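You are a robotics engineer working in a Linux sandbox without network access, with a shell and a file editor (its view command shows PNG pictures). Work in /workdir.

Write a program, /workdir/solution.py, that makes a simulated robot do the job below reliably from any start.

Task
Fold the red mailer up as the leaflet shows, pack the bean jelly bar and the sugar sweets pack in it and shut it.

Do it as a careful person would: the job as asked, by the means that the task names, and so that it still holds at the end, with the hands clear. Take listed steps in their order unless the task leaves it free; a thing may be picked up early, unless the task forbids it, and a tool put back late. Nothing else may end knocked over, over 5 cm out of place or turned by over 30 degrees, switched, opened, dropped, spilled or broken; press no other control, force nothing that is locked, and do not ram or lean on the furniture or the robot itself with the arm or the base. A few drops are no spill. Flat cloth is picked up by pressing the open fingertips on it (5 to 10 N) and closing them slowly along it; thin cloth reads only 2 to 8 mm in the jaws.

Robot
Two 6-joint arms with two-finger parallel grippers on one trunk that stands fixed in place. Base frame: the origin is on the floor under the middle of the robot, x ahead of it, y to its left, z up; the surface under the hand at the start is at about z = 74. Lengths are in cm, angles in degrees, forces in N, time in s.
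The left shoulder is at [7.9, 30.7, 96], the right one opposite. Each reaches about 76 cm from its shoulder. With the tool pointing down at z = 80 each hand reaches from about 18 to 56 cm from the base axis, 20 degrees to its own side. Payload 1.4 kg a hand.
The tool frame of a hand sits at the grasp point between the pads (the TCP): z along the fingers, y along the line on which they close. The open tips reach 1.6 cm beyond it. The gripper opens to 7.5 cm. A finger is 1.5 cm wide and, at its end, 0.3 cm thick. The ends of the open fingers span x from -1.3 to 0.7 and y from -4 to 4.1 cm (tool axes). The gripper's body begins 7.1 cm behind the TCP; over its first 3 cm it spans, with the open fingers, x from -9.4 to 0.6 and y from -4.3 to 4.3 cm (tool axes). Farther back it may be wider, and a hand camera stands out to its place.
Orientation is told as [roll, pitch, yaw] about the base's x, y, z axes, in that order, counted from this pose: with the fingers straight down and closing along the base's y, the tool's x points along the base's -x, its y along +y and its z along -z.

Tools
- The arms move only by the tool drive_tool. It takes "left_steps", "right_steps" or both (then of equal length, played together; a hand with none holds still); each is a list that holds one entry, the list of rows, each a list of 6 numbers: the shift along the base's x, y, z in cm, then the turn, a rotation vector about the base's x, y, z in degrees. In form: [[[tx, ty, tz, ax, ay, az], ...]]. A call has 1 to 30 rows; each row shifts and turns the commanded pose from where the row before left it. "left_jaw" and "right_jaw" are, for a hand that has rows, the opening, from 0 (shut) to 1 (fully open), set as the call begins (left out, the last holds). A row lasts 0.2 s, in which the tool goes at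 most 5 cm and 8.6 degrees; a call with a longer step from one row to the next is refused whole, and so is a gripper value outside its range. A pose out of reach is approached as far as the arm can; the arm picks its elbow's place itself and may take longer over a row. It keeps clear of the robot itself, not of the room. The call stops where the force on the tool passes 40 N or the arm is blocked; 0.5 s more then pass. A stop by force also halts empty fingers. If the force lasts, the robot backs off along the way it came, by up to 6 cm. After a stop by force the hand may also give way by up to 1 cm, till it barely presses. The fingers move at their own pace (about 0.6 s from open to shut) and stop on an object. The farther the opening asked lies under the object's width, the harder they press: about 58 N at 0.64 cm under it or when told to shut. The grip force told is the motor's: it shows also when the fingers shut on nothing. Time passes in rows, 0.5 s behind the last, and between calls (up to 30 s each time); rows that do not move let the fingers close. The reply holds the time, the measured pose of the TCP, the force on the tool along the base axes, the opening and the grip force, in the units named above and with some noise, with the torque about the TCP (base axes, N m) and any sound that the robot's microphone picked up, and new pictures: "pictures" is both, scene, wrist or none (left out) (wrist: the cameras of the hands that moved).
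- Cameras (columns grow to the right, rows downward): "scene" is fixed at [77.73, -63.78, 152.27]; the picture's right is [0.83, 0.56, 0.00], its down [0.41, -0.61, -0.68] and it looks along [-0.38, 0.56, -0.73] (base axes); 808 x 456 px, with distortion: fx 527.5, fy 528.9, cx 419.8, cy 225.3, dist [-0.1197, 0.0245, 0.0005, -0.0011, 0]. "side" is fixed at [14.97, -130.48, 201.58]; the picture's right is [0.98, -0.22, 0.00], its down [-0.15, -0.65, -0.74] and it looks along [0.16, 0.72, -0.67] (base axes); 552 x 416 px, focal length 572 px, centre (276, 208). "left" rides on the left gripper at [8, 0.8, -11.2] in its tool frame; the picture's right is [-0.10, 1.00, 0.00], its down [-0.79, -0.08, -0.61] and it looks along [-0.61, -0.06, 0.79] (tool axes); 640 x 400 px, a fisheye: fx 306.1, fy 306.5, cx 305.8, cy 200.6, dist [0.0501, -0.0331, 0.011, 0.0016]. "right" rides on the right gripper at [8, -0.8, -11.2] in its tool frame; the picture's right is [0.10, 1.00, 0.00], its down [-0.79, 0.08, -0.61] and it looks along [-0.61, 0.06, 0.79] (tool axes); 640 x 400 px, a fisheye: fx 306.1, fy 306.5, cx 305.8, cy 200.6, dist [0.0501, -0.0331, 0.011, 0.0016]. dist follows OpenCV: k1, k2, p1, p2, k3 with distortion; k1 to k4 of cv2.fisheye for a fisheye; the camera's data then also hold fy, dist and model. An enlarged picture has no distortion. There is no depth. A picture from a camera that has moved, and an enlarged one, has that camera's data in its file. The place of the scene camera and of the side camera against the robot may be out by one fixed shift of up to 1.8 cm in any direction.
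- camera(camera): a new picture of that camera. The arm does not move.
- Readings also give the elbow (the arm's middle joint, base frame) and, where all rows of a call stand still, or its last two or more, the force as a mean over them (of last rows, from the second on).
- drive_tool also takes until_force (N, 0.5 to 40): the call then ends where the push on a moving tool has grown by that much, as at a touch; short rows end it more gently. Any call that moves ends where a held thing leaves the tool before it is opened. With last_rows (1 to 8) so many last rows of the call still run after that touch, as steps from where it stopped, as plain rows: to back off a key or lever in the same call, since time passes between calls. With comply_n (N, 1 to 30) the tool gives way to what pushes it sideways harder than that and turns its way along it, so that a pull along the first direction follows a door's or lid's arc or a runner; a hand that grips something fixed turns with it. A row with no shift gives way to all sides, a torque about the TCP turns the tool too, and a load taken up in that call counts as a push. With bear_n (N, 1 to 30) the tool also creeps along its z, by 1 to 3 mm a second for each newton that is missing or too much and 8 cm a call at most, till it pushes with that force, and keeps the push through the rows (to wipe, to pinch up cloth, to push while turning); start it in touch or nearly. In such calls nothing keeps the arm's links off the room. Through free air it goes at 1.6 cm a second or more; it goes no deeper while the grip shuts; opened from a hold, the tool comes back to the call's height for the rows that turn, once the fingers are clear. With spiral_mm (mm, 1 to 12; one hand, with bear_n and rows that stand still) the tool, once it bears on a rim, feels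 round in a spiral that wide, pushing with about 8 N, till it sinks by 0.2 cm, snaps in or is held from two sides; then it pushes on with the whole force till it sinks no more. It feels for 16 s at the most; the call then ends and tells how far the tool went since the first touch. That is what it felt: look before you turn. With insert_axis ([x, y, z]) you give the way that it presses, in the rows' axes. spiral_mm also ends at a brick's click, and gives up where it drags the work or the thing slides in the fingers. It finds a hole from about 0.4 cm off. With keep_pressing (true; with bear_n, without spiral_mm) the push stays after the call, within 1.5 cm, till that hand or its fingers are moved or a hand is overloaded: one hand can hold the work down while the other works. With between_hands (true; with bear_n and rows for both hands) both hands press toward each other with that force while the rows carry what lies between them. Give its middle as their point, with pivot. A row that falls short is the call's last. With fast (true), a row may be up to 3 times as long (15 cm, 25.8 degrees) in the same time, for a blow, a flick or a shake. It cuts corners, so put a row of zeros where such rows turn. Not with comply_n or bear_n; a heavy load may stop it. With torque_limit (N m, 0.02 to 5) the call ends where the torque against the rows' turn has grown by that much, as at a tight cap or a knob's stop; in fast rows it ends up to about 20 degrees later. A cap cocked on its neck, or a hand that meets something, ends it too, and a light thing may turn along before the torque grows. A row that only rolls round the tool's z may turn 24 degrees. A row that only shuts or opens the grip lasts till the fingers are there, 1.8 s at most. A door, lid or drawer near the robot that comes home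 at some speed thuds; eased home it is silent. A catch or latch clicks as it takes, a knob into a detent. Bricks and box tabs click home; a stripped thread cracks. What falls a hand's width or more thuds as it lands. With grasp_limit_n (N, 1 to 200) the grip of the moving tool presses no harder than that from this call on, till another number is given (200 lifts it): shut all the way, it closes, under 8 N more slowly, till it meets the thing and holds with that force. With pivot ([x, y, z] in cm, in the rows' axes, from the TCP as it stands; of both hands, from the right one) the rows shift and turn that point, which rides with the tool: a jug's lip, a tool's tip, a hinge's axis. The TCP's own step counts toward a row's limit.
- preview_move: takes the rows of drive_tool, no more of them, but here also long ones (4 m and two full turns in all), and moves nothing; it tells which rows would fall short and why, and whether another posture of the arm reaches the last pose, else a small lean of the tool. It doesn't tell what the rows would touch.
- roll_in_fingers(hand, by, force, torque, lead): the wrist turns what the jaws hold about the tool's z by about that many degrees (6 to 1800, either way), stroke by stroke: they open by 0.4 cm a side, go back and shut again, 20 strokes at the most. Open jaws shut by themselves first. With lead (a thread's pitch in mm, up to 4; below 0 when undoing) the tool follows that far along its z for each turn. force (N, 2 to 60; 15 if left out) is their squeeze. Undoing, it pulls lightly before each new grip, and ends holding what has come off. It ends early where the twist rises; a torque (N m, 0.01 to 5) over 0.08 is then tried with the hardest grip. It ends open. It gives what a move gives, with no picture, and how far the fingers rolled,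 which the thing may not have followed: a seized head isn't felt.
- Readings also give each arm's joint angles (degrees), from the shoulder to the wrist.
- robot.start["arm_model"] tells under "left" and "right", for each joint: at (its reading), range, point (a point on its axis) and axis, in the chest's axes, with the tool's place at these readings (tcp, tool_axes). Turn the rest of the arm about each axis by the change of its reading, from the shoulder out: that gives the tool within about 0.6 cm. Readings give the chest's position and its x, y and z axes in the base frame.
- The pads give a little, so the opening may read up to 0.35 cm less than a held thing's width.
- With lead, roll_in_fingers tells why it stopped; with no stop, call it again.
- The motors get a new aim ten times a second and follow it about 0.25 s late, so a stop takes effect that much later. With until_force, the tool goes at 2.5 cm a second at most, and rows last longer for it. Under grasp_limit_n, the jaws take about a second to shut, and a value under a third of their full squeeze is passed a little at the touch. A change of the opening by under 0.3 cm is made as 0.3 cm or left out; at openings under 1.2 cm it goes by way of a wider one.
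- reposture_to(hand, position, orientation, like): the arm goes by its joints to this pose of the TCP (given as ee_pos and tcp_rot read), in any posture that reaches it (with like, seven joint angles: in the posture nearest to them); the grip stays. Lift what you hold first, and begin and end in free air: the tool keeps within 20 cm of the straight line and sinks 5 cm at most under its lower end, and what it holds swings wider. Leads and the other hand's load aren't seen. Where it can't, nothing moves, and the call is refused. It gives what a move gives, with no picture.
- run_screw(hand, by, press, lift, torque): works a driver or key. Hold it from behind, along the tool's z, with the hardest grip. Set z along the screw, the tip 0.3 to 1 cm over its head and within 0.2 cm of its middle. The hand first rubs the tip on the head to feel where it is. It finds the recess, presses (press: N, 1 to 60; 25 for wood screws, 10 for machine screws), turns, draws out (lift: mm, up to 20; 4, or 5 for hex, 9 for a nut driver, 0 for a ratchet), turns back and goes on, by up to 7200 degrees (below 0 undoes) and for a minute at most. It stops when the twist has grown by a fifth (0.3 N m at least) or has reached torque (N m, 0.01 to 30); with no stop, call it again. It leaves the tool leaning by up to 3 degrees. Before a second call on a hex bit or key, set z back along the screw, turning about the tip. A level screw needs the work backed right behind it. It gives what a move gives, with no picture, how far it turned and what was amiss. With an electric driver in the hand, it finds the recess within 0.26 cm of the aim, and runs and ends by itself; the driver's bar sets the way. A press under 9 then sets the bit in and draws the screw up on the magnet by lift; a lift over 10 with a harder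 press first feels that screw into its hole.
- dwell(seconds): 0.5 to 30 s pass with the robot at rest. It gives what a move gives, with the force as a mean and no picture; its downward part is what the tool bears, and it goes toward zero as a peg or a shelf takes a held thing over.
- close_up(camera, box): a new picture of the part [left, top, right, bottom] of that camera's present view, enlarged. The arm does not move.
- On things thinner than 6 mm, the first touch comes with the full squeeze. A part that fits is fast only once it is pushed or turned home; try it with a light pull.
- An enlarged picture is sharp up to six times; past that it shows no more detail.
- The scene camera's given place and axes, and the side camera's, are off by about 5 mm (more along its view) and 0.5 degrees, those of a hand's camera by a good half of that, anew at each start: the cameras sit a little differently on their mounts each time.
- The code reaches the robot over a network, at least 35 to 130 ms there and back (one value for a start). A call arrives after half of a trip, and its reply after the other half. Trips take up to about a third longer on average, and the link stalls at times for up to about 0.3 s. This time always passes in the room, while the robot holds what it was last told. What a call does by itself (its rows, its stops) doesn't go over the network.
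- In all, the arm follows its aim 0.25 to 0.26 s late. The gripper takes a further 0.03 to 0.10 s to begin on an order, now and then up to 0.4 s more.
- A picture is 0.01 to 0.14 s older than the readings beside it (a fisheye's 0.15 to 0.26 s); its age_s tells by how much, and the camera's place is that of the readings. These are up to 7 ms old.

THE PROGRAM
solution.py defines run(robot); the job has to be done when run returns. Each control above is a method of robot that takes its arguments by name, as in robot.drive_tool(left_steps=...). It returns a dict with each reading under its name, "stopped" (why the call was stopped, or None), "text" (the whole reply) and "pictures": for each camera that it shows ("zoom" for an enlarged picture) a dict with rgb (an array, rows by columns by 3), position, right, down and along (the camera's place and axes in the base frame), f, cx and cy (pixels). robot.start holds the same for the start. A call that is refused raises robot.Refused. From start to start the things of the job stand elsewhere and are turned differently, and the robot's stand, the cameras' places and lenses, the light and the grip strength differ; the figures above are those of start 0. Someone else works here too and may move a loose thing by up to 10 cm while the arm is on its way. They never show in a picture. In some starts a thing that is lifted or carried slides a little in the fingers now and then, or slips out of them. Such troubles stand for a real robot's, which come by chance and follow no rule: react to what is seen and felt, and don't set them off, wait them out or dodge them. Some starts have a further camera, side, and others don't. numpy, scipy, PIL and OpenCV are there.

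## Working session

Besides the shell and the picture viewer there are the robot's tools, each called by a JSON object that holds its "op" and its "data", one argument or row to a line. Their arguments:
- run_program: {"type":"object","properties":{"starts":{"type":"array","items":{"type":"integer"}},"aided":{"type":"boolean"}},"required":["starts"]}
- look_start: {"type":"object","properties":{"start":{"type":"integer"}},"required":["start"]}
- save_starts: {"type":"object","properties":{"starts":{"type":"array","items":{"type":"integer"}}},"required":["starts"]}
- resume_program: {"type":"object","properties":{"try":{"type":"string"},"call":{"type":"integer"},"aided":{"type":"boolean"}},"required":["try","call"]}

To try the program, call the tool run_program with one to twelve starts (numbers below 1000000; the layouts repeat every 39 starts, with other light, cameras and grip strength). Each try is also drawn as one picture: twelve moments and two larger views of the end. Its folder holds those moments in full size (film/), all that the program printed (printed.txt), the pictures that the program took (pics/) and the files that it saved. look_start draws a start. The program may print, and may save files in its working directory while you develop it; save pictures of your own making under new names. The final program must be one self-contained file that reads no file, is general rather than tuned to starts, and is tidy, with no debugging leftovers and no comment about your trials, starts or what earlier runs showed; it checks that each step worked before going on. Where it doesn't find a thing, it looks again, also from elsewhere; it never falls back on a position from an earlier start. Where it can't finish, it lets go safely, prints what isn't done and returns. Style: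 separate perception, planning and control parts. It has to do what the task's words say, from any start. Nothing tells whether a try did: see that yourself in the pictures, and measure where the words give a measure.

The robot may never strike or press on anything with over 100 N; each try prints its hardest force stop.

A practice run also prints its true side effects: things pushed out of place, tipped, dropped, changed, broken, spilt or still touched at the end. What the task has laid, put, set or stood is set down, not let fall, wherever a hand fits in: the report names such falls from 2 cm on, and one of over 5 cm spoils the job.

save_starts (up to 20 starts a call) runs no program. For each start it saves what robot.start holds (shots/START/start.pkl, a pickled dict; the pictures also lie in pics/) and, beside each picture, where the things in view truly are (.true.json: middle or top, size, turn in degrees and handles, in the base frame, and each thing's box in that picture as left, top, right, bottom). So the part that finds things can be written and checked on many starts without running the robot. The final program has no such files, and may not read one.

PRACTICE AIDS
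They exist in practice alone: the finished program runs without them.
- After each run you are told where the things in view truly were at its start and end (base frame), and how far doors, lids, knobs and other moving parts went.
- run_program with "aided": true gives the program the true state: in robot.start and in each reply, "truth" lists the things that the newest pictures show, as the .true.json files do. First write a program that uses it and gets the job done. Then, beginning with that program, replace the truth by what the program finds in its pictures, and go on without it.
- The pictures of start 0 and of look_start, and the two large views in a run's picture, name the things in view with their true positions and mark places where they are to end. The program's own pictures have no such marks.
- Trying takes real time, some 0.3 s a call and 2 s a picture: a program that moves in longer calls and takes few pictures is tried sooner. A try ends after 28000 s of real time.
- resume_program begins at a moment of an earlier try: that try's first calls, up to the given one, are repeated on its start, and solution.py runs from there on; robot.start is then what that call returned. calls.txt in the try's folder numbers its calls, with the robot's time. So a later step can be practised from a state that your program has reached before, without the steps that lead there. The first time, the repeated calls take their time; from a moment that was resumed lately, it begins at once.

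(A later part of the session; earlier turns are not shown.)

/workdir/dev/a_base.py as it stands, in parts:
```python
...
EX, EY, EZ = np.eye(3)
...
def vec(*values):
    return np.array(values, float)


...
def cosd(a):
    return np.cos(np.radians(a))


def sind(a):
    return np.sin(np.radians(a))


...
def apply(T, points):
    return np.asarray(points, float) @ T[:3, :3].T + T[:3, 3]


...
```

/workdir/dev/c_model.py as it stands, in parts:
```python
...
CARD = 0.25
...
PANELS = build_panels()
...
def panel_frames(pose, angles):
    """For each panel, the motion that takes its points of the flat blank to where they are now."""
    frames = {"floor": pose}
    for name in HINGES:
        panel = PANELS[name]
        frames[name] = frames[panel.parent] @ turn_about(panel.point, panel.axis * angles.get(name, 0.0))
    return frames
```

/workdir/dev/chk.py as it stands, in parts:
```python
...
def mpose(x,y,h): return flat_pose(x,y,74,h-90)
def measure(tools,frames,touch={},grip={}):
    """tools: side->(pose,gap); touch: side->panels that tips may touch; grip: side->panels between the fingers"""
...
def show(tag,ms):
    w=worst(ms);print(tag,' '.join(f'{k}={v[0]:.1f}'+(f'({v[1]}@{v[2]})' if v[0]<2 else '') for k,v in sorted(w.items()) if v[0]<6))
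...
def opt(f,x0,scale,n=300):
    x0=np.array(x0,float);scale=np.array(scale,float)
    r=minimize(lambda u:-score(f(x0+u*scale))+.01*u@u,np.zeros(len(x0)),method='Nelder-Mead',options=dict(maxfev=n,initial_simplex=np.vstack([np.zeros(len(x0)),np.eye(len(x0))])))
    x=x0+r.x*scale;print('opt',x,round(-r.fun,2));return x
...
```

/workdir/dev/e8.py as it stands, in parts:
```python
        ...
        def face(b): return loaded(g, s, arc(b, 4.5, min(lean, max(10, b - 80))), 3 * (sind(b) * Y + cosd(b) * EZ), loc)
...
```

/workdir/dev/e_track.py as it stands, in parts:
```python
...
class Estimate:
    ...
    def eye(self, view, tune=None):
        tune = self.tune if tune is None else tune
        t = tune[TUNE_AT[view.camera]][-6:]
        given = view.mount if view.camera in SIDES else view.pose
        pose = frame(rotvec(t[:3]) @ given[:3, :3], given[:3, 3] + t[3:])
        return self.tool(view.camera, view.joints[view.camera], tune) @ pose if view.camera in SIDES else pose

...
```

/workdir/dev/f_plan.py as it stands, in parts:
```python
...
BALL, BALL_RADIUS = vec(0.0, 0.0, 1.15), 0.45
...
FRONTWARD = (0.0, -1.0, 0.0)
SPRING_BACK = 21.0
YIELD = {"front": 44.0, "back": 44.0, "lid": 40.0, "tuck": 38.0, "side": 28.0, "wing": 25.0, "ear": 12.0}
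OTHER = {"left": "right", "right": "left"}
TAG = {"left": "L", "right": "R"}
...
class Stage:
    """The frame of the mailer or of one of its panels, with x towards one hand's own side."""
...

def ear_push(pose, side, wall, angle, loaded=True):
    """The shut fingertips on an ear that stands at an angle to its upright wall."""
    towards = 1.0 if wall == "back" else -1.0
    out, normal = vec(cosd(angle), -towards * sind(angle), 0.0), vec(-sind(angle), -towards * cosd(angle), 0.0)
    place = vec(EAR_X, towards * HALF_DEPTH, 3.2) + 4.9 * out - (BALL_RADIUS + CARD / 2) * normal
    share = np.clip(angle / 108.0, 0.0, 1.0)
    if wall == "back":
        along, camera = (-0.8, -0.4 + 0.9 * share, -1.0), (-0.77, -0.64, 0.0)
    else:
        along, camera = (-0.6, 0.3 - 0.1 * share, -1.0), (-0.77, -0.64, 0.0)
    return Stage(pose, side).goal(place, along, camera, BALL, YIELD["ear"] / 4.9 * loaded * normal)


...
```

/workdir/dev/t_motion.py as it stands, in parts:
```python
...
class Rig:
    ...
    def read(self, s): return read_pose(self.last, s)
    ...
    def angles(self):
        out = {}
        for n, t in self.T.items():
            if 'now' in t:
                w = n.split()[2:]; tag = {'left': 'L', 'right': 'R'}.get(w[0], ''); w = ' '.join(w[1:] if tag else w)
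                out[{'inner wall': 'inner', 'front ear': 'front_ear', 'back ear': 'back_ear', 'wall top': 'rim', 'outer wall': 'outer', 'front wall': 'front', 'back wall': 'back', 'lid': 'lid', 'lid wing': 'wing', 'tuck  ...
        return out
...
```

```bash
cd /workdir; cat dev/t_dev.py dev/x2.py dev/x4.py dev/mk.sh dev/chk.py
```

```text
# dev-only helpers
import pickle, os
LOG = open('log.txt', 'a')
def log(*a):
    def f(x):
        if isinstance(x, np.ndarray): return np.round(x, 2).tolist()
        if isinstance(x, (float, np.floating)): return round(float(x), 2)
        if isinstance(x, dict): return ' '.join(f'{k}={f(v)}' for k, v in x.items())
        if isinstance(x, (list, tuple)): return [f(v) for v in x]
        return x
    print(*[f(x) for x in a], file=LOG, flush=True)
TRUE_NAMES = {'inner wall': 'inner', 'front ear': 'front_ear', 'back ear': 'back_ear', 'wall top': 'rim', 'outer wall': 'outer', 'front wall': 'front', 'back wall': 'back', 'lid': 'lid', 'lid wing': 'wing', 'tuck flap': 'tuck'}
def short(n):
    w = n.split()[2:]; tag = {'left': 'L', 'right': 'R'}.get(w[0], '')
    return TRUE_NAMES[' '.join(w[1:] if tag else w)] + tag
class Spy:
    """wraps the robot: counts calls, notes truth and stops"""
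    def __init__(self, robot):
        self.r = robot; self.start = robot.start; self.Refused = robot.Refused; self.n = 0; self.T = {}; self.fresh = {}; self.note(robot.start); self.last = robot.start; self.meta = []
    def note(self, r):
        for t in r.get('truth', []) or []:
            if r.get('pictures') or t['name'] not in self.T: self.T[t['name']] = t; self.fresh[t['name']] = self.n
    def __getattr__(self, name):
        def call(**kw):
            r = getattr(self.r, name)(**kw); self.n += 1; self.note(r)
            if 'left_ee_pos' in r: self.last = r
            for line in r.get('text', '').split('\n'):
                if line.strip() and not line.startswith(('t:', 'left_', 'right_', 'chest', 'truth')) and name not in ('camera', 'close_up', 'preview_move') and 'joints allow' not in line: log(f'  [{self.n}]', line[:220])
            for k, p in (r.get('pictures') or {}).items():
                self.meta.append(dict(n=self.n, key=k, camera=kw.get('camera', k), data={a: b for a, b in p.items() if a != 'rgb'}, reply={a: b for a, b in self.last.items() if a not in ('pictures', 'text', 'truth')}, truth=dict(self.T), fresh=dict(self.fresh)))
                pickle.dump(self.meta, open('meta.pkl', 'wb'))
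            return r
        return call
def true_angles(T):
    return {short(n): t['now'] for n, t in T.items() if 'now' in t and n.startswith('red mailer')}
PIVOT_Y = {'back_ear': 9.86, 'front_ear': -9.86, 'wing': 19.35}
def true_pose(T, fresh=None):
    F = panel_frames(np.eye(4), true_angles(T)); A, B = [], []; newest = max(fresh.values()) if fresh else 0
    for n, t in T.items():
        if 'now' in t and (not fresh or fresh[n] == newest) and short(n)[:5] in ('front', 'back', 'outer', 'back_', 'lid'):
            p = PANELS[short(n)]; c = p.point + EY * PIVOT_Y.get(p.name[:-1], 0)
            for d in (-5, 5): A.append(apply(F[p.name], c + d * p.axis)); B.append(vec(*t['pivot']) + d * vec(*t['axis']))
    if len(A) < 4: m = T['red mailer']; return flat_pose(*m['centre'][:2], 74.0, m['yaw'])
    A, B = np.array(A), np.array(B); R = Rotation.align_vectors(B - B.mean(0), A - A.mean(0))[0].as_matrix()
    P = frame(R, B.mean(0) - R @ A.mean(0))
    return flat_pose(P[0, 3], P[1, 3], 74.0, heading(R[:, 0])) if R[2, 2] > cosd(1.5) else P
def describe(P): return [P[0, 3], P[1, 3], P[2, 3], heading(P[:3, 0]) + 90, np.degrees(np.arccos(min(1, P[2, 2])))]

def facing(yaw=0, lean=0, lean_dir=0):
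    return rotvec(-lean * vec(-sind(lean_dir), cosd(lean_dir), 0)) @ rotvec(EZ * yaw) @ TOOL_DOWN

class Dev:
    def __init__(self, robot, saved=None):
        self.robot = Spy(robot); self.est = Estimate(); self.hands = Hands(self.robot, self.est)
        if saved:
            S = pickle.load(open(saved, 'rb')); self.est.__dict__.update(S['est']); self.hands.__dict__.update(S['hands'])
            self.robot.T, self.robot.fresh, self.robot.n = S['T'], S['fresh'], S['n']; self.fixed = {c: Picture(p) for c, p in S['pics'].items()}; self.pics = S['pics']
            return
        self.est.pose = true_pose(self.robot.T); self.est.loosen(.05, .5)
        self.pics = {c: p for c, p in robot.start['pictures'].items() if c in ('scene', 'side')}
        self.fixed = {c: Picture(p) for c, p in self.pics.items()}
        self.est.fit([View(c, robot.start['pictures'][c], robot.start) for c in self.fixed])
    def save(self, tag):
        self.hands.wait(SIDES, 1)
        pickle.dump(dict(est=self.est.__dict__, hands={k: v for k, v in self.hands.__dict__.items() if k not in ('robot', 'estimate', 'reply')}, T=self.robot.T, fresh=self.robot.fresh, n=self.robot.n, pics=self.pics), open(tag + '.pkl', 'wb'))
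        log('SAVED', tag, 'call', self.robot.n)
    def view(self, c):
        return View(c, self.robot.camera(camera=c)['pictures'][c], self.hands.reply)
    def zoom(self, local, size, cam='scene'):
        pic = self.fixed[cam]; centre = apply(self.est.pose, local)
        u = pic.project(centre); w = size * pic.focal[0] / np.linalg.norm(pic.pose[:3, 3] - centre); h = w * pic.height / pic.width
        b = [max(0, u[0] - w / 2), max(0, u[1] - h / 2), min(pic.width, u[0] + w / 2), min(pic.height, u[1] + h / 2)]
        return View(cam, self.robot.close_up(camera=cam, box=[int(v) for v in b])['pictures']['zoom'], self.hands.reply)
    def rep(self, tag, cam=None, local=(0, 2, 7), size=62):
        self.zoom(local, size, cam or self.cam)
        if getattr(self.robot.r, 'fake', 0) is True: return
        R = self.robot; before = dict(self.est.angles)
        self.est.pose = true_pose(R.T, R.fresh); self.est.angles.update(true_angles(R.T))
        log(f'[{R.n}] {tag}:', np.round(describe(self.est.pose), 1), {k: v for k, v in self.est.angles.items() if abs(v - getattr(self, 'told', {}).get(k, 0)) > 1.4})
        self.told = {k: v if abs(v - getattr(self, 'told', {}).get(k, 0)) > 1.4 else getattr(self, 'told', {}).get(k, 0) for k, v in self.est.angles.items()}
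    cam = 'scene'
    def where(self, side, point=TIP, M=None):
        M = self.est.pose if M is None else M
        return apply(inverse(M), apply(self.hands.pose(side), point)), self.hands.pushing(side, point) @ M[:3, :3]
    def park(self, *sides):
        self.hands.move({s: Goal(frame(facing(-20 * MIRROR[s]), vec(30, 32 * MIRROR[s], 97))) for s in sides}, step=4, by_joints=True)
    def calibrate(self):
        self.park(*SIDES)
        for s in SIDES:
            m = MIRROR[s]
            for p, yaw, lean, ld in (((28, 14, 90), -30, 0, 0), ((35, 8, 87), -100, 20, -90), ((42, 10, 88), -75, 35, -10), ((38, 2, 86), 20, 30, -60), ((30, 5, 85), 30, 10, 60), ((30, 20, 86), -40, 25, -120)):
                G = frame(facing(yaw * m, lean, ld * m), vec(p[0], p[1] * m, p[2]))
                self.hands.move({s: Goal(G)}, step=4, by_joints=True, hold=2)
                self.est.fit([self.view(s)])
            self.park(s)
    def approach(self, side, goal, gap, way=None):
        """come in from above and outside, and stop just short of a goal"""
        way = way or [goal.shifted([0, 0, 9]), goal.shifted([0, 0, .7])]
        self.hands.move({side: way[0]}, step=4, by_joints=True, jaws={side: gap})
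        self.hands.move({side: way[1:]}, step=2, hold=1); self.hands.settle(side)
    def press(self, side, goal, force=22):
        self.approach(side, goal, 0.0)
        self.hands.move({side: [goal, goal.giving(-force * EZ)]}, step=.8, hold=1)
    def leave(self, side, *shifts):
        g = Goal(self.hands.aim(side)); route = [g]
        for s in shifts or ([0, 0, 10],): route.append(route[-1].shifted(s))
        self.hands.move({side: route}, step=2); self.park(side)
    def drag(self, target):
        h = self.hands
        for _ in range(4):
            P = self.est.pose; turn = wrap(heading(target[:3, 0]) - heading(P[:3, 0])); shift = target[:3, 3] - P[:3, 3]
            if abs(turn) < 5 and np.linalg.norm(shift) < 1.5: return
            turn = np.clip(turn + np.clip(2 * turn, -7, 7), -60, 60)
            def spots(u): return {s: P[:3, 3] + u * shift + 11.3 * MIRROR[s] * (rotvec(EZ * turn * (u - .5)) @ EY) + CARD * EZ for s in SIDES}
            def goals(u, down, pull):
                return {s: Stage(flat_pose(*spots(u)[s], -90), s).goal(NOTHING, (-.3, .1, -1), (.8, -.6, 0)).giving(pull * unit(spots(u + .01)[s] - spots(u)[s]) - down * EZ) for s in SIDES}
            G = goals(0, 0, 0)
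            h.move({s: G[s].shifted([0, 0, 8]) for s in SIDES}, step=4, by_joints=True, jaws=dict.fromkeys(SIDES, 0.0))
            h.move({s: G[s].shifted([0, 0, .7]) for s in SIDES}, step=2, hold=1); h.settle(*SIDES)
            legs = [G, goals(0, 5, 0)] + [goals(u, 5, 2.4) for u in np.linspace(0, 1, 7)]
            h.move({s: [g[s] for g in legs] for s in SIDES}, step=1.2, hold=2)
            if 0: log('  lag', [(apply(h.aim(s), TIP) - apply(h.pose(s), TIP)) for s in SIDES], [h.pushing(s) for s in SIDES])
            h.move({s: [Goal(h.pose(s), -5 * EZ), Goal(h.pose(s)), Goal(h.pose(s)).shifted([0, 0, 8])] for s in SIDES}, step=2)
            self.est.pose = flat_pose(*(P[:3, 3] + shift), heading(P[:3, 0]) + turn); self.rep('dragged')
SAVED = None if os.getcwd().endswith('tmp') else '/workdir/runs/019_start0/flat.pkl'
def walls(d, cx=35):
    h, est = d.hands, d.est; s = 'right'
    d.drag(flat_pose(cx, -11, 74, -55)); d.park(*SIDES)
    M = est.pose
    d.press('left', hold_on_back_wall(M, 'left')); d.rep('held'); M = est.pose
    flap = floor_flap(M, s)
    def predict(a): est.pose = lid_down_pose(M, a); est.angles['back'] = a
    for squeeze in (6.5, 8):
        route = flap.friction_lift(squeeze)
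        d.approach(s, route[0], 7.5)
        h.move({s: route[:3]}, step=.5, hold=1); log(' push', d.where(s, route[0].point, M))
        h.move({s: route[3:]}, step=.6, hold=1); log(' up', d.where(s, route[0].point, M))
        predict(36); d.rep('36')
        h.move({s: [flap.goal(26, 8, 0, 4, 0), flap.goal(16, 8, 0, short=2)]}, step=1, hold=1); predict(15); d.rep('free')
        if est.angles['back'] > 3: break
        h.move({s: route[0].shifted([0, 0, 8])}, step=1)
    else: return False
    for top in (70, 95, 110):
        route = flap.scoop(est.angles['back'], top)
        h.move({s: route[0]}, step=1.5); h.move({s: route[1:]}, step=1.0, hold=2); h.settle(s); predict(top); d.rep(f'to {top}'); log('   ', d.where(s, route[0].point, M))
        h.move({s: [flap.goal(a, 45, 1.8) for a in np.linspace(top - 8, top - 34, 4)]}, step=1.2, hold=2); predict(top - 21); d.rep('free')
    G = front_grip(est.frames(), s); a0 = est.angles['back']
    d.leave(s, M[:3, :3] @ vec(3, -4, 5)); h.move({s: G.drawn_back(6)}, step=4, by_joints=True, jaws={s: 4.5}); d.save('up'); h.move({s: G}, step=1.5, hold=1); h.settle(s); h.grip(s, 0, 40); d.rep('gripped'); log('  gap', h.gap(s))
    d.leave('left', M[:3, :3] @ vec(-4, 5, 3), M[:3, :3] @ vec(-8, 0, 14))
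    N = flat_pose(37, 0, 74, -120)
    route = [front_swing(frame(None, .6 * EZ) @ blend(M, N, u), s, a0 + (52 - a0) * u, 0, False) for u in (0, .25, .5, .75, 1)]
    h.move({s: route}, step=2, hold=1); est.pose = lid_down_pose(N, 52); d.rep('turned')
    route = [front_swing(N, s, 52, 0, False)] + [front_swing(N, s, 52 * (1 - u), 100 * u + 10) for u in (.1, .25, .5, .75, 1)]
    h.move({s: route}, step=1.2, hold=2); est.pose = N; est.angles['front'] = 110; d.rep('front 110'); log('   ', turn_of(h.pose(s)[:3, :3] @ h.aim(s)[:3, :3].T) @ N[:3, :3], (h.pose(s) - h.aim(s))[:3, 3])
    K = flat_pose(37, 0, 74, -90)
    h.move({s: [front_swing(blend(N, K, u), s, 0, 89, False) for u in (0, .5, 1)]}, step=1.5, hold=2); est.pose = K; est.angles['front'] = 89
    h.grip(s, 3); h.move({s: Goal(h.aim(s)).shifted([0, 0, 7])}, step=2); d.park(s); d.rep('walls')
    d.save('walls'); return True
def run(robot):
    d = Dev(robot, SAVED); walls(d)
def run(robot):
    d = Dev(robot, '/workdir/runs/022_start0/up.pkl'); h, est = d.hands, d.est; s = 'right'
    d.park(s); d.rep('start')
    M = lid_down_pose(est.pose, -est.angles['back']); M = flat_pose(M[0, 3], M[1, 3], 74, heading(M[:3, 0])); flap = floor_flap(M, s)
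    def tip(a, lean, steep=0., r=17.3, load=1.):
        n = vec(0, sind(a), cosd(a)); radial = vec(0, -cosd(a), sind(a)); F = 2.5 * load
        return Stage(M, s).goal(vec(2.6, HALF_DEPTH, 0) + r * radial - .45 * n, (0, sind(lean), -cosd(lean)), -EX, BALL, F * n - F * steep * radial)
    def free(top):
        h.move({s: [tip(a, 55, load=0) for a in np.arange(top - 10, top * .5 - 16, -10)]}, step=2, hold=3); d.rep('free')
    h.move({s: tip(45, 60, load=0)}, step=4, by_joints=True, jaws={s: 0})
    h.move({s: [tip(a, 55, load=(a - 50) / 60) for a in (60, 75, 90, 100, 110)]}, step=1.5, hold=2); d.rep('110'); log('   ', d.where(s, BALL, M))
    d.robot.dwell(seconds=30); log('   ', d.where(s, BALL, M)); free(110)
    d.robot.dwell(seconds=30); d.rep('later')
    h.move({s: [tip(a, 55, load=(a - 50) / 60) for a in (60, 75, 90, 100, 110)] + [tip(120, 45, 0), tip(120, 40, 1.0)]}, step=1.5, hold=2); d.rep('120'); log('   ', d.where(s, BALL, M))
    g = Goal(h.aim('left')); h.move({'left': [g, g.shifted([0, 0, .6])]}, step=1, hold=3); d.rep('unheld'); log('   ', d.where(s, BALL, M))
    d.leave('left', M[:3, :3] @ vec(-8, 9, 3), M[:3, :3] @ vec(-8, 6, 10))
    for top in (140, 160, 176):
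        h.move({s: [tip(a, 40, max(0, np.tan(np.radians(165 - a)))) for a in np.linspace(top - 18, top, 4)]}, step=1.2, hold=2); h.settle(s); d.rep(f'{top}'); log('   ', d.where(s, BALL, M))
    h.move({s: [tip(a, 45, max(0, np.tan(np.radians(min(45, 165 - a)))), load=max(0, (a - 95) / 80)) for a in np.arange(166, 60, -10)]}, step=2, hold=3); d.rep('free')
    d.robot.dwell(seconds=30); d.rep('later')
#!/bin/bash
cd /workdir/dev; cat a_base.py b_kin.py c_model.py d_shape.py e_track.py f_plan.py g_hands.py t_dev.py "$@" > ../solution.py; python3 -m py_compile ../solution.py
exec(open('/workdir/dev/lib.py').read())
for _f in ['f_plan','g_hands']: exec(compile(open(f'/workdir/dev/{_f}.py').read(),_f,'exec'))
from scipy.optimize import minimize
NF=len(FINGER_BALLS)
def mpose(x,y,h): return flat_pose(x,y,74,h-90)
def measure(tools,frames,touch={},grip={}):
    """tools: side->(pose,gap); touch: side->panels that tips may touch; grip: side->panels between the fingers"""
    out={};B={}
    for s,(T,g) in tools.items():
        b=B[s]=robot_balls(s,T,g);k=s[0]
        out[k+'slack']=(backward(s,T)[1]/8,'')
        out[k+'trunk']=(trunk_gap(b)-1.5,'')
        tips=np.zeros(len(b),bool);tips[[0,1,2,NF,NF+1,NF+2]]=True
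        fing=np.zeros(len(b),bool);fing[:2*NF]=True
        depth=np.ones(len(b));depth[:2*NF]=np.tile(np.clip((1.6-FINGER_BALLS[:,2])/8,.3,1),2)
        out[k+'table']=(np.min(((b[:,2]-b[:,3]-74)/depth)[~tips]),'')
        best=(99,'')
        for n in PANELS:
            use=~fing if n in grip.get(s,()) else ~tips if n in touch.get(s,()) else np.ones(len(b),bool)
            local=apply(inverse(frames[n]),b[use,:3])
            d=(np.hypot(np.maximum(beyond_panel(n,local),0),local[:,2]-CARD/2)-b[use,3]-CARD/2)/depth[use]
            if d.min()<best[0]: best=(d.min(),f'{n}:{np.flatnonzero(use)[d.argmin()]}')
        out[k+'card']=best
    if len(B)==2: out['hands']=(ball_gap(B['left'],B['right'])/2,'')
    return out
def worst(ms):
    return {k:min(((m[k][0],m[k][1],i) for i,m in enumerate(ms) if k in m)) for k in {k for m in ms for k in m}}
def show(tag,ms):
    w=worst(ms);print(tag,' '.join(f'{k}={v[0]:.1f}'+(f'({v[1]}@{v[2]})' if v[0]<2 else '') for k,v in sorted(w.items()) if v[0]<6))
def score(ms):
    v=np.array([x[0] for m in ms for x in m.values()]);return -np.log(np.sum(np.exp(-2.5*np.minimum(v,8))))/2.5
def opt(f,x0,scale,n=300):
    x0=np.array(x0,float);scale=np.array(scale,float)
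    r=minimize(lambda u:-score(f(x0+u*scale))+.01*u@u,np.zeros(len(x0)),method='Nelder-Mead',options=dict(maxfev=n,initial_simplex=np.vstack([np.zeros(len(x0)),np.eye(len(x0))])))
    x=x0+r.x*scale;print('opt',x,round(-r.fun,2));return x
def rolled(along,roll): return vec(sind(roll),-cosd(roll),0)
```

```bash
cd /workdir; ls tmp pics runs start0 start0/pics; cat dev/lib.py dev/mont.py tmp/dry.py; cat dev/t_flat.py; cat runs/023_start0/log.txt
```

```text
pics:

runs:
003_start3
004_start3
005_start12
005_start8
006_start12
007_start11
008_start12
009_start12
010_start8
011_start8
012_start12
013_start12
014_start11
015_start11
016_start11
017_start28
018_start0
019_start0
020_start0
021_start0
022_start0
023_start0

start0:
pics

start0/pics:
000_left.json
000_left.png
000_right.json
000_right.png
000_scene.json
000_scene.png
000_side.json
000_side.png

tmp:
a.png
c1.py
c2.py
cal.py
cal2.py
dry.py
flat.pkl
fr.py
geo.py
grip.py
kin.py
log.txt
m0.png
m1.png
meta.pkl
obs.pkl
outline.py
q.py
rect.png
rect.py
stiff.py
stiff2.py
stiff3.py
t1.py
t2.py
t3.py
t4.py
t5.py
tab.py
top.py
up.pkl
walls.pkl
import glob,json,pickle,sys,time
sys.path.insert(0,'/workdir/dev')
from PIL import Image
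import os
for _f in ['a_base','b_kin','c_model','d_shape','e_track']: exec(compile(open(f'/workdir/dev/{_f}.py').read(),_f,'exec'))
np.set_printoptions(suppress=True,linewidth=200,precision=2)
def truth_of(s):
    T={}
    for f in glob.glob(f'/workdir/shots/{s}/pics/*.true.json'):
        for t in json.load(open(f))['things']: T[t['name']]=t
    return T
def draw(view,est,scale=1.5,marks=True):
    im=cv2.resize(view.rgb,None,fx=scale,fy=scale,interpolation=cv2.INTER_CUBIC)
    e=Edges(view,est.eye(view),est.frames(),est.screening_balls(view));o=e.search(np.full(len(e.points),3.0))
    for u,d in zip(e.pixels,o):
        cv2.circle(im,tuple(np.round(((u+.5)*scale-.5)*16).astype(int)),20,(0,255,0) if abs(d)<1.3 else (0,120,255),-1,cv2.LINE_AA,4)
    return im
def sheet(ims,cols,w=None,name='/workdir/tmp/a.png'):
    w=w or ims[0].shape[1]; ims=[cv2.resize(i,(w,int(i.shape[0]*w/i.shape[1])),interpolation=cv2.INTER_AREA) for i in ims];h=max(i.shape[0] for i in ims)
    M=np.zeros((h*((len(ims)+cols-1)//cols),w*cols,3),np.uint8)
    for k,i in enumerate(ims): M[(k//cols)*h:(k//cols)*h+i.shape[0],(k%cols)*w:(k%cols+1)*w]=i
    Image.fromarray(M).save(name)
import sys,glob
from PIL import Image,ImageDraw
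# mont.py run pattern cols width [from to]
R=sys.argv[1]
if R=='last': R=sorted(glob.glob('/workdir/runs/*'))[-1]
fs=sorted(glob.glob(f'{R}/{sys.argv[2]}'));c=int(sys.argv[3]);w=int(sys.argv[4])
if len(sys.argv)>5: fs=fs[int(sys.argv[5]):int(sys.argv[6])]
ims=[Image.open(f).convert('RGB') for f in fs];h=max(int(i.height*w/i.width) for i in ims)
M=Image.new('RGB',(c*w,h*((len(ims)+c-1)//c)))
for k,(f,i) in enumerate(zip(fs,ims)):
    i=i.resize((w,int(i.height*w/i.width)),Image.LANCZOS);d=ImageDraw.Draw(i);n=f.split('/')[-1][:-4];d.rectangle((0,0,7*len(n)+4,13),fill='black');d.text((2,1),n,fill='yellow');M.paste(i,((k%c)*w,(k//c)*h))
M.save('/workdir/tmp/a.png')
# dry run of solution.py against a fake robot that follows its commands (catches crashes, shows the clearances)
import sys,os,pickle,glob,json,gc
os.chdir('/workdir/tmp'); open('log.txt','w').close()
exec(compile(open('/workdir/solution.py').read(),'solution','exec'))
class Fake:
    fake=True
    class Refused(Exception): pass
    def __init__(s,n):
        s.start=pickle.load(open(f'/workdir/shots/{n}/start.pkl','rb'));T={};s.n=0;s.est=None
        for f in glob.glob(f'/workdir/shots/{n}/pics/*.true.json'):
            for t in json.load(open(f))['things']: T[t['name']]=t
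        s.start['truth']=list(T.values());s.P={x:read_pose(s.start,x) for x in SIDES};s.g={x:7.5 for x in SIDES};s.rows=0
    def reply(s,**k):
        r=dict(stopped=None,text='',t=0,**k);s.n+=1
        for x in SIDES:
            r[x+'_ee_pos']=s.P[x][:3,3];r[x+'_tcp_rot']=Rotation.from_matrix(s.P[x][:3,:3]@TOOL_DOWN.T).as_euler('xyz',degrees=True)
            r[x+'_joint angles']=np.insert(backward(x,s.P[x])[0],2,0);r[x+'_finger_gap']=s.g[x]
        return r
    def drive_tool(s,**k):
        H=sys._getframe(2).f_locals['self'];est=H.estimate;bad={}
        if s.n==0: s.P={x:s.P[x] for x in SIDES}
        n=max(len(k.get(x+'_steps',[[]])[0]) for x in SIDES);s.rows+=n
        for x in SIDES:
            if x+'_jaw' in k: s.g[x]=7.5*k[x+'_jaw']
        F=est.frames();free=not any(np.any(H.lead[x]) for x in SIDES if x+'_steps' in k)
        for i in range(n):
            B={}
            for x in SIDES:
                if x+'_steps' in k:
                    row=k[x+'_steps'][0][i]
                    assert np.linalg.norm(row[:3])<5 and np.linalg.norm(row[3:])<8.6,row
                    s.P[x]=frame(rotvec(row[3:])@s.P[x][:3,:3],s.P[x][:3,3]+row[:3])
                B[x]=robot_balls(x,est.tool(x,backward(x,s.P[x])[0]) if x+'_steps' in k else H.aim(x),s.g[x])
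                if x+'_steps' in k:
                    m={'slack':backward(x,s.P[x])[1]/4,'trunk':trunk_gap(B[x])}
                    if free: m['card']=card_gap(B[x][FINGERS.stop:],F,PANELS)
                    for a,v in m.items(): bad[x[0]+a]=min(v,bad.get(x[0]+a,9))
            bad['hands']=min(bad.get('hands',9),ball_gap(B['left'],B['right'])/2)
        bad={a:round(v,1) for a,v in bad.items() if v<1.2}
        if bad:
            f=sys._getframe(3);w=[]
            while f and f.f_code.co_name!='<module>': w.append(f'{f.f_code.co_name}:{f.f_lineno}');f=f.f_back
            print(s.n,bad,w[:4])
        for x in SIDES:
            if x+'_steps' in k and not np.any(H.lead[x]): pass
        r=s.reply()
        for x in SIDES:
            T=forward(x,H.rest[x])[0];r[x+'_ee_pos']=T[:3,3];r[x+'_tcp_rot']=Rotation.from_matrix(T[:3,:3]@TOOL_DOWN.T).as_euler('xyz',degrees=True)
        return r
    def dwell(s,**k): return s.reply()
    def pic(s,c):
        p=dict(s.start['pictures'][c]);p['rgb']=p['rgb']*0
        if c in SIDES:
            C=s.P[c]@inverse(read_pose(s.start,c))@Picture(p).pose;p.update(right=C[:3,0],down=C[:3,1],along=C[:3,2],position=C[:3,3])
        return p
    def camera(s,camera): return s.reply(pictures={camera:s.pic(camera)})
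    def close_up(s,camera,box): return s.reply(pictures={'zoom':s.pic(camera)})
if len(sys.argv)>2: exec(sys.argv[2])
fk=Fake(int(sys.argv[1]));run(fk);print('calls',fk.n,'rows',fk.rows)
# dev-only: quick fit of a camera against the known (aided) mailer state
def redness(rgb):
    f = cv2.GaussianBlur(rgb.astype(np.float32), (0, 0), 0.7)
    return (f[..., 0] - f[..., 1]) / (f[..., 0] + f[..., 1] + 12.0)

def sample(img, uv):
    sh = uv.shape[:-1]
    uv = uv.reshape(-1, uv.shape[-2], 2).astype(np.float32) if uv.ndim > 2 else uv[None].astype(np.float32)
    return cv2.remap(img, uv[..., 0], uv[..., 1], cv2.INTER_LINEAR, borderMode=cv2.BORDER_REPLICATE).reshape(sh + img.shape[2:])

def edge_samples(step=0.7):
    out = []
    for n, p in PANELS.items():
        for a, b in zip(p.outline, np.roll(p.outline, -1, 0)):
            L = np.linalg.norm(b - a); k = max(1, int(round(L / step))); t = (b - a) / L
            for i in range(k):
                q = a + (b - a) * (i + .5) / k; nn = vec(t[1], -t[0])
                o = q + 0.6 * nn
                if any(cv2.pointPolygonTest(pp.outline.astype(np.float32), (float(o[0]), float(o[1])), False) >= 0 for pp in PANELS.values()): continue
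                out.append((n, q, nn))
    return out
ES = edge_samples()

def fit_camera(pic, pose, angles={}):
    """Corrected camera pose, given the true mailer pose."""
    F = panel_frames(pose, angles)
    P = np.array([apply(F[n], [q[0], q[1], CARD * 0.6]) for n, q, _ in ES])
    Q = np.array([apply(F[n], [q[0] + 0.1 * nn[0], q[1] + 0.1 * nn[1], CARD * 0.6]) for n, q, nn in ES])
    red = redness(pic.rgb); lum = pic.rgb.astype(np.float32).mean(2)
    x = np.zeros(6); sig = vec(4, 4, 4, 1.0, 1.0, 1.0)
    def cam(x): return pic.pose @ frame(rotvec(x[:3]), x[3:])
    for reach in (45, 35, 25, 18, 12, 8, 5, 4, 3, 3):
        u = pic.project(P, cam(x)); n = pic.project(Q, cam(x)) - u; n /= np.linalg.norm(n, axis=1)[:, None]
        s = np.arange(-reach - 3, reach + 3.01, 0.5)
        uv = u[:, None] + s[None, :, None] * n[:, None]
        r = sample(red, uv); l = sample(lum, uv)
        g = (r[:, :-12] - r[:, 12:]) * (r[:, :-12] > 0.3) * (r[:, 12:] < 0.25) * (l[:, 12:] > 0.9 * l[:, :-12])
        fine = r[:, 5:-7] - r[:, 7:-5]
        sc = fine * (g > 0.2) * np.exp(-0.5 * (s[6:-6] / reach) ** 2)
        k = sc.argmax(1); d = s[6:-6][k]
        ok = (sc.max(1) > 0.02) & (u > 4).all(1) & (u < [pic.width - 5, pic.height - 5]).all(1)
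        J = np.stack([((pic.project(P, cam(x + 1e-3 * e)) - u) * n).sum(1) / 1e-3 for e in np.eye(6)], 1)
        dx = np.zeros(6)
        for it in range(8):
            e = d - J @ dx
            w = ok / (1 + (e / max(0.8, reach / 4)) ** 2) ** 2 / max(1.0, reach / 3) ** 2
            dx = np.linalg.solve(J.T @ (J * w[:, None]) + np.diag(1 / sig ** 2), J.T @ (w * d) - x / sig ** 2)
        x = x + dx
    good = ok & (np.abs(d - J @ dx) < 1.5)
    return cam(x), int(good.sum()), float(np.sqrt(np.mean((d - J @ dx)[good] ** 2))) if good.any() else 9

def draw(pic, pose, angles, cam=None, scale=2):
    im = cv2.resize(pic.rgb, None, fx=scale, fy=scale, interpolation=cv2.INTER_CUBIC)
    F = panel_frames(pose, angles)
    for n, p in PANELS.items():
        pts = np.concatenate([np.linspace(a, b, 8) for a, b in zip(p.outline, np.roll(p.outline, -1, 0))])
        u = pic.project(apply(F[n], np.column_stack([pts, np.full(len(pts), CARD / 2)])), cam)
        cv2.polylines(im, [np.round(((u + .5) * scale - .5) * 16).astype(np.int32)], True, (0, 255, 255), 1, cv2.LINE_AA, 4)
    return im
[106] start: [36.8, -9.0, 79.7, 31.2, 56.6] back=56.2
[109] 110: [41.9, -5.9, 80.4, 31.2, 110.8] back=110.5
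    [[2.68, 12.27, 16.51], [-0.04, 1.61, -0.85]]
    [[2.68, 12.27, 16.51], [-0.04, 1.61, -0.85]]
[112] free: [37.1, -8.8, 79.9, 31.1, 61.2] back=60.8
[114] later: [37.0, -8.8, 79.9, 31.1, 60.1] 
[116] 120: [42.8, -5.3, 80.0, 31.1, 121.4] back=121.0
    [[2.9, 14.09, 13.79], [-0.23, 0.4, -1.23]]
[118] unheld: [42.9, -5.3, 80.0, 31.2, 121.8] lid=1.6
    [[2.89, 14.1, 13.79], [-0.22, 0.37, -1.18]]
[124] 140: [45.4, -4.0, 79.1, 32.7, 143.6] back=135.4 lid=8.2 back_earR=-1.5
    [[2.68, 19.42, 10.84], [0.02, -0.02, -1.32]]
[128] 160: [47.3, -2.8, 78.6, 32.7, 172.5] back=139.1 lid=33.4 back_earR=-5.6
    [[2.75, 23.18, 6.59], [-0.11, -0.08, -2.28]]
[132] 176: [48.5, -2.0, 77.7, 32.6, 166.2] lid=53.8 back_earR=-8.9 front_earL=-8.3
    [[2.73, 24.65, 2.58], [-0.11, -0.32, -3.32]]
[134] free: [43.5, -5.2, 82.9, 32.5, 116.9] back=90.8 back_earR=-1.5 front_earL=-1.1 back_earL=-1.5
[136] later: [43.5, -5.2, 82.9, 32.5, 116.9] 
```

View /workdir/start0/pics/000_scene.png

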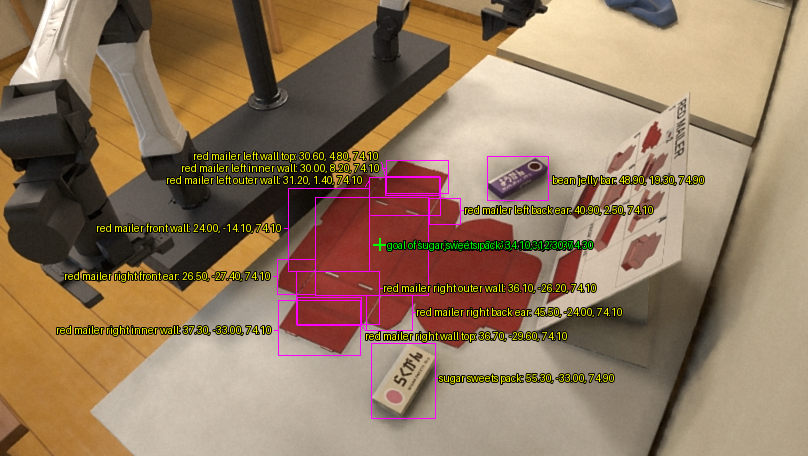

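```bash
cd /workdir; python3 - <<'EOF'
s=open('dev/f_plan.py').read()
i=s.index('def ear_push')
s=s[:i]+'''def set_after(angle):
    """The angle that a crease springs back to from a bend."""
    return float(np.interp(angle, *CREASE_SET))


def strain(angle, rest):
    """The share of its yield moment that a crease gives at an angle."""
    bend = max(float(np.interp(rest, *CREASE_SET[::-1])), rest + 20.0)
    return float(np.clip((angle - rest) / (bend - rest), 0.0, 1.0))


def seen_from(side, angles):
    """Hinge angles as the right hand's plans name them."""
    swap = {"L": "R", "R": "L"} if side == "left" else {}
    return {name[:-1] + swap.get(name[-1], name[-1]): angle for name, angle in angles.items()}


def attitude(keys, at):
    """Directions of the fingers and of the camera between keys of (value, lean in x, lean in y, camera's bearing)."""
    keys = np.array(keys, float)
    x, y, bearing = (np.interp(at, keys[:, 0], keys[:, k]) for k in (1, 2, 3))
    return vec(x, y, -1.0), vec(sind(bearing), -cosd(bearing), 0.0)


class Push:
    """The shut fingertips take a flap round its crease, pressing on a spot of its outer face."""

    def __init__(self, hinge, spot, strength, keys):
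        self.hinge, self.spot, self.keys = hinge, vec(*spot, 0.0), keys
        panel = PANELS[hinge]
        self.force = strength / np.linalg.norm(np.cross(self.spot - panel.point, panel.axis))

    def goal(self, pose, side, angles, angle, load=0.0):
        flap = panel_frames(np.eye(4), {**seen_from(side, angles), self.hinge: angle})[self.hinge]
        return Stage(pose, side).goal(apply(flap, self.spot - BALL_RADIUS * EZ), *attitude(self.keys, angle), BALL,
                                      load * self.force * flap[:3, 2])
'''
s=s.replace('SPRING_BACK = 21.0\n','SPRING_BACK = 21.0\nCREASE_SET = (0.0, 20.0, 34.0, 70.0, 111.0, 139.0, 170.0), (0.0, 2.0, 7.0, 25.0, 56.0, 90.0, 128.0)\n')
open('dev/f_plan.py','w').write(s)
EOF
cat > tmp/p1.py <<'EOF'
exec(open('/workdir/dev/chk.py').read())
UP=dict(front=90,back=90)
EARS=dict(front_earR=90,front_earL=90,back_earR=90,back_earL=90)
M=mpose(38,0,0)
def holder(h): return Stage(M,'left').goal((h[0],h[1],CARD),*attitude([(0,*h[2:])],0)).pose
def route(hinge,spot,base,a0,a1,p,h):
    P=Push(hinge,spot,1,[(a0,*p[:3]),(a1,*p[3:6])]);ms=[]
    for a in np.linspace(a0,a1,6):
        F=panel_frames(M,{**base,hinge:a})
        ms.append(measure({'right':(P.goal(M,'right',base,a).pose,0),'left':(holder(h),0)},F,{'right':[hinge],'left':['floor','outerL']}))
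    return ms
if __name__=='__main__':
    sc=[.3,.3,30]*2
    x=opt(lambda x:route('front',(x[11],-11.9),dict(back=90),30,138,x[:6],x[6:11]),[-.3,1.5,-45,-.3,.3,-45,5,3,-.5,.3,0,5],sc+[2,1,.3,.3,30,2],500)
    show('front',route('front',(x[11],-11.9),dict(back=90),30,138,x[:6],x[6:11]))
    h=[4.5,-1,-.45,.4,0]
    for hinge,spot,p in (('front_earR',(15.3,-10.2),[-.6,.4,-50,-.4,.1,-50]),('back_earR',(15.3,10.2),[-.8,-.4,-50,-.6,.5,-50])):
        f=lambda x:route(hinge,spot,{**UP,**EARS},-15,148,x[:6],x[6:11])
        x=opt(f,p+h,sc+[1,1,.3,.3,30],500);show(hinge,f(x))
EOF
time python3 tmp/p1.py
```

```text
opt [ -0.11   0.25 -57.42  -0.18   0.43 -20.18   5.7    1.69  -0.13   0.66   0.     6.19] -0.26
front hands=3.1 lcard=0.4(front:6@5) ltable=4.5 ltrunk=5.2 rcard=1.5(front:17@1) rslack=2.0 rtrunk=1.5(@0)
opt [ -0.17   0.47 -65.81  -1.11   0.2  -39.35   4.45  -1.51  -0.     0.4    0.06] 0.87
front_earR hands=4.0 lcard=2.2 ltrunk=3.5 rcard=1.4(front_earR:16@5) rslack=1.9(@0) rtable=4.1 rtrunk=3.1
opt [ -0.74  -0.38 -60.89  -0.59   0.68 -71.61   4.67  -1.42  -0.1    0.41   4.38] 0.62
back_earR hands=2.8 lcard=2.1 ltrunk=3.6 rcard=1.1(back_earR:16@0) rslack=2.0(@0) rtable=3.0
real	0m23.081s
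user	0m23.089s
sys	0m0.064s
```

```bash
cd /workdir; cat > tmp/p2.py <<'EOF'
exec(open('/workdir/tmp/p1.py').read().split("if __name__")[0])
for h in ([4.5,2,-.45,.25,0],[4.5,2.5,-.3,.3,0],[4.5,1.5,-.3,.2,0],[4.5,2,-.3,.3,-30],[4.5,2,-.3,.3,30]):
  show(f'front {h}',route('front',(6,-11.9),dict(back=90),30,138,[-.3,.6,-45,-.3,.4,-30],h))
for h in ([4.5,-1,-.3,.35,0],[4.5,2,-.3,.3,0],[4.5,1,-.3,.3,0]):
  show(f'fe {h}',route('front_earR',(15.3,-10.2),{**UP,**EARS},-15,148,[-.3,.45,-60,-1.,.2,-40],h))
  show(f'be {h}',route('back_earR',(15.3,10.2),{**UP,**EARS},-15,148,[-.8,-.4,-60,-.6,.65,-65],h))
EOF
python3 tmp/p2.py
```

```text
front [4.5, 2, -0.45, 0.25, 0] hands=5.3 lcard=-2.9(lid:48@0) ltable=5.5 rcard=0.9(front:17@1) rslack=2.1 rtrunk=-2.0(@0)
front [4.5, 2.5, -0.3, 0.3, 0] hands=4.6 lcard=-3.3(tuck:48@0) ltable=5.9 rcard=0.9(front:17@1) rslack=2.1 rtrunk=-2.0(@0)
front [4.5, 1.5, -0.3, 0.2, 0] hands=4.6 lcard=-2.9(tuck:48@0) rcard=0.9(front:17@1) rslack=2.1 rtrunk=-2.0(@0)
front [4.5, 2, -0.3, 0.3, -30] hands=2.9 lcard=-2.4(tuck:48@0) ltable=5.8 rcard=0.9(front:17@1) rslack=2.1 rtrunk=-2.0(@0)
front [4.5, 2, -0.3, 0.3, 30] hands=4.2 lcard=-2.0(tuck:48@0) rcard=0.9(front:17@1) rslack=2.1 rtrunk=-2.0(@0)
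fe [4.5, -1, -0.3, 0.35, 0] hands=5.2 lcard=0.8(front_earL:28@0) ltable=5.8 ltrunk=4.6 rcard=1.2(front_earR:16@5) rslack=1.8(@0) rtable=4.6 rtrunk=2.8
be [4.5, -1, -0.3, 0.35, 0] hands=3.9 lcard=0.8(front_earL:28@0) ltable=5.8 ltrunk=4.6 rcard=0.6(wingR:37@5) rslack=1.8(@0) rtable=2.5
fe [4.5, 2, -0.3, 0.3, 0] hands=5.6 lcard=-2.8(tuck:48@0) ltable=5.9 rcard=1.2(front_earR:16@5) rslack=1.8(@0) rtable=4.6 rtrunk=2.8
be [4.5, 2, -0.3, 0.3, 0] hands=4.6 lcard=-2.8(tuck:48@0) ltable=5.9 rcard=0.6(wingR:37@5) rslack=1.8(@0) rtable=2.5
fe [4.5, 1, -0.3, 0.3, 0] hands=5.5 lcard=-1.8(tuck:48@0) ltable=5.9 rcard=1.2(front_earR:16@5) rslack=1.8(@0) rtable=4.6 rtrunk=2.8
be [4.5, 1, -0.3, 0.3, 0] hands=4.4 lcard=-1.8(tuck:48@0) ltable=5.9 rcard=0.6(wingR:37@5) rslack=1.8(@0) rtable=2.5
```

```bash
cd /workdir; cat > tmp/p2.py <<'EOF'
exec(open('/workdir/tmp/p1.py').read().split("if __name__")[0])
sc=[.3,.3,30]*2
for hx,px in ((2.0,3.5),(1.0,4.5)):
  f=lambda x:route('front',(px,-11.9),dict(back=90),36,138,x[:6],[hx,*x[6:10]])
  x=opt(f,[-.3,.3,-60,-.3,.4,-20,1.7,-.2,.6,0],sc+[1,.3,.3,30],500);show('front',f(x))
EOF
python3 tmp/p2.py
```

```text
opt [ -0.1    0.23 -55.71  -0.38   0.48 -21.3    1.63  -0.2    0.64   0.  ] -0.03
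front hands=1.6(@5) lcard=0.5(front:6@5) ltable=4.7 ltrunk=5.2 rcard=1.4(front:17@1) rslack=1.9(@0) rtrunk=2.1
opt [ -0.11   0.24 -56.04  -0.37   0.47 -23.39   1.63  -0.2    0.64  -0.  ] -0.03
front hands=1.6(@5) lcard=0.5(front:9@5) ltable=4.7 ltrunk=5.2 rcard=1.3(front:17@1) rslack=2.0 rtrunk=2.1
```

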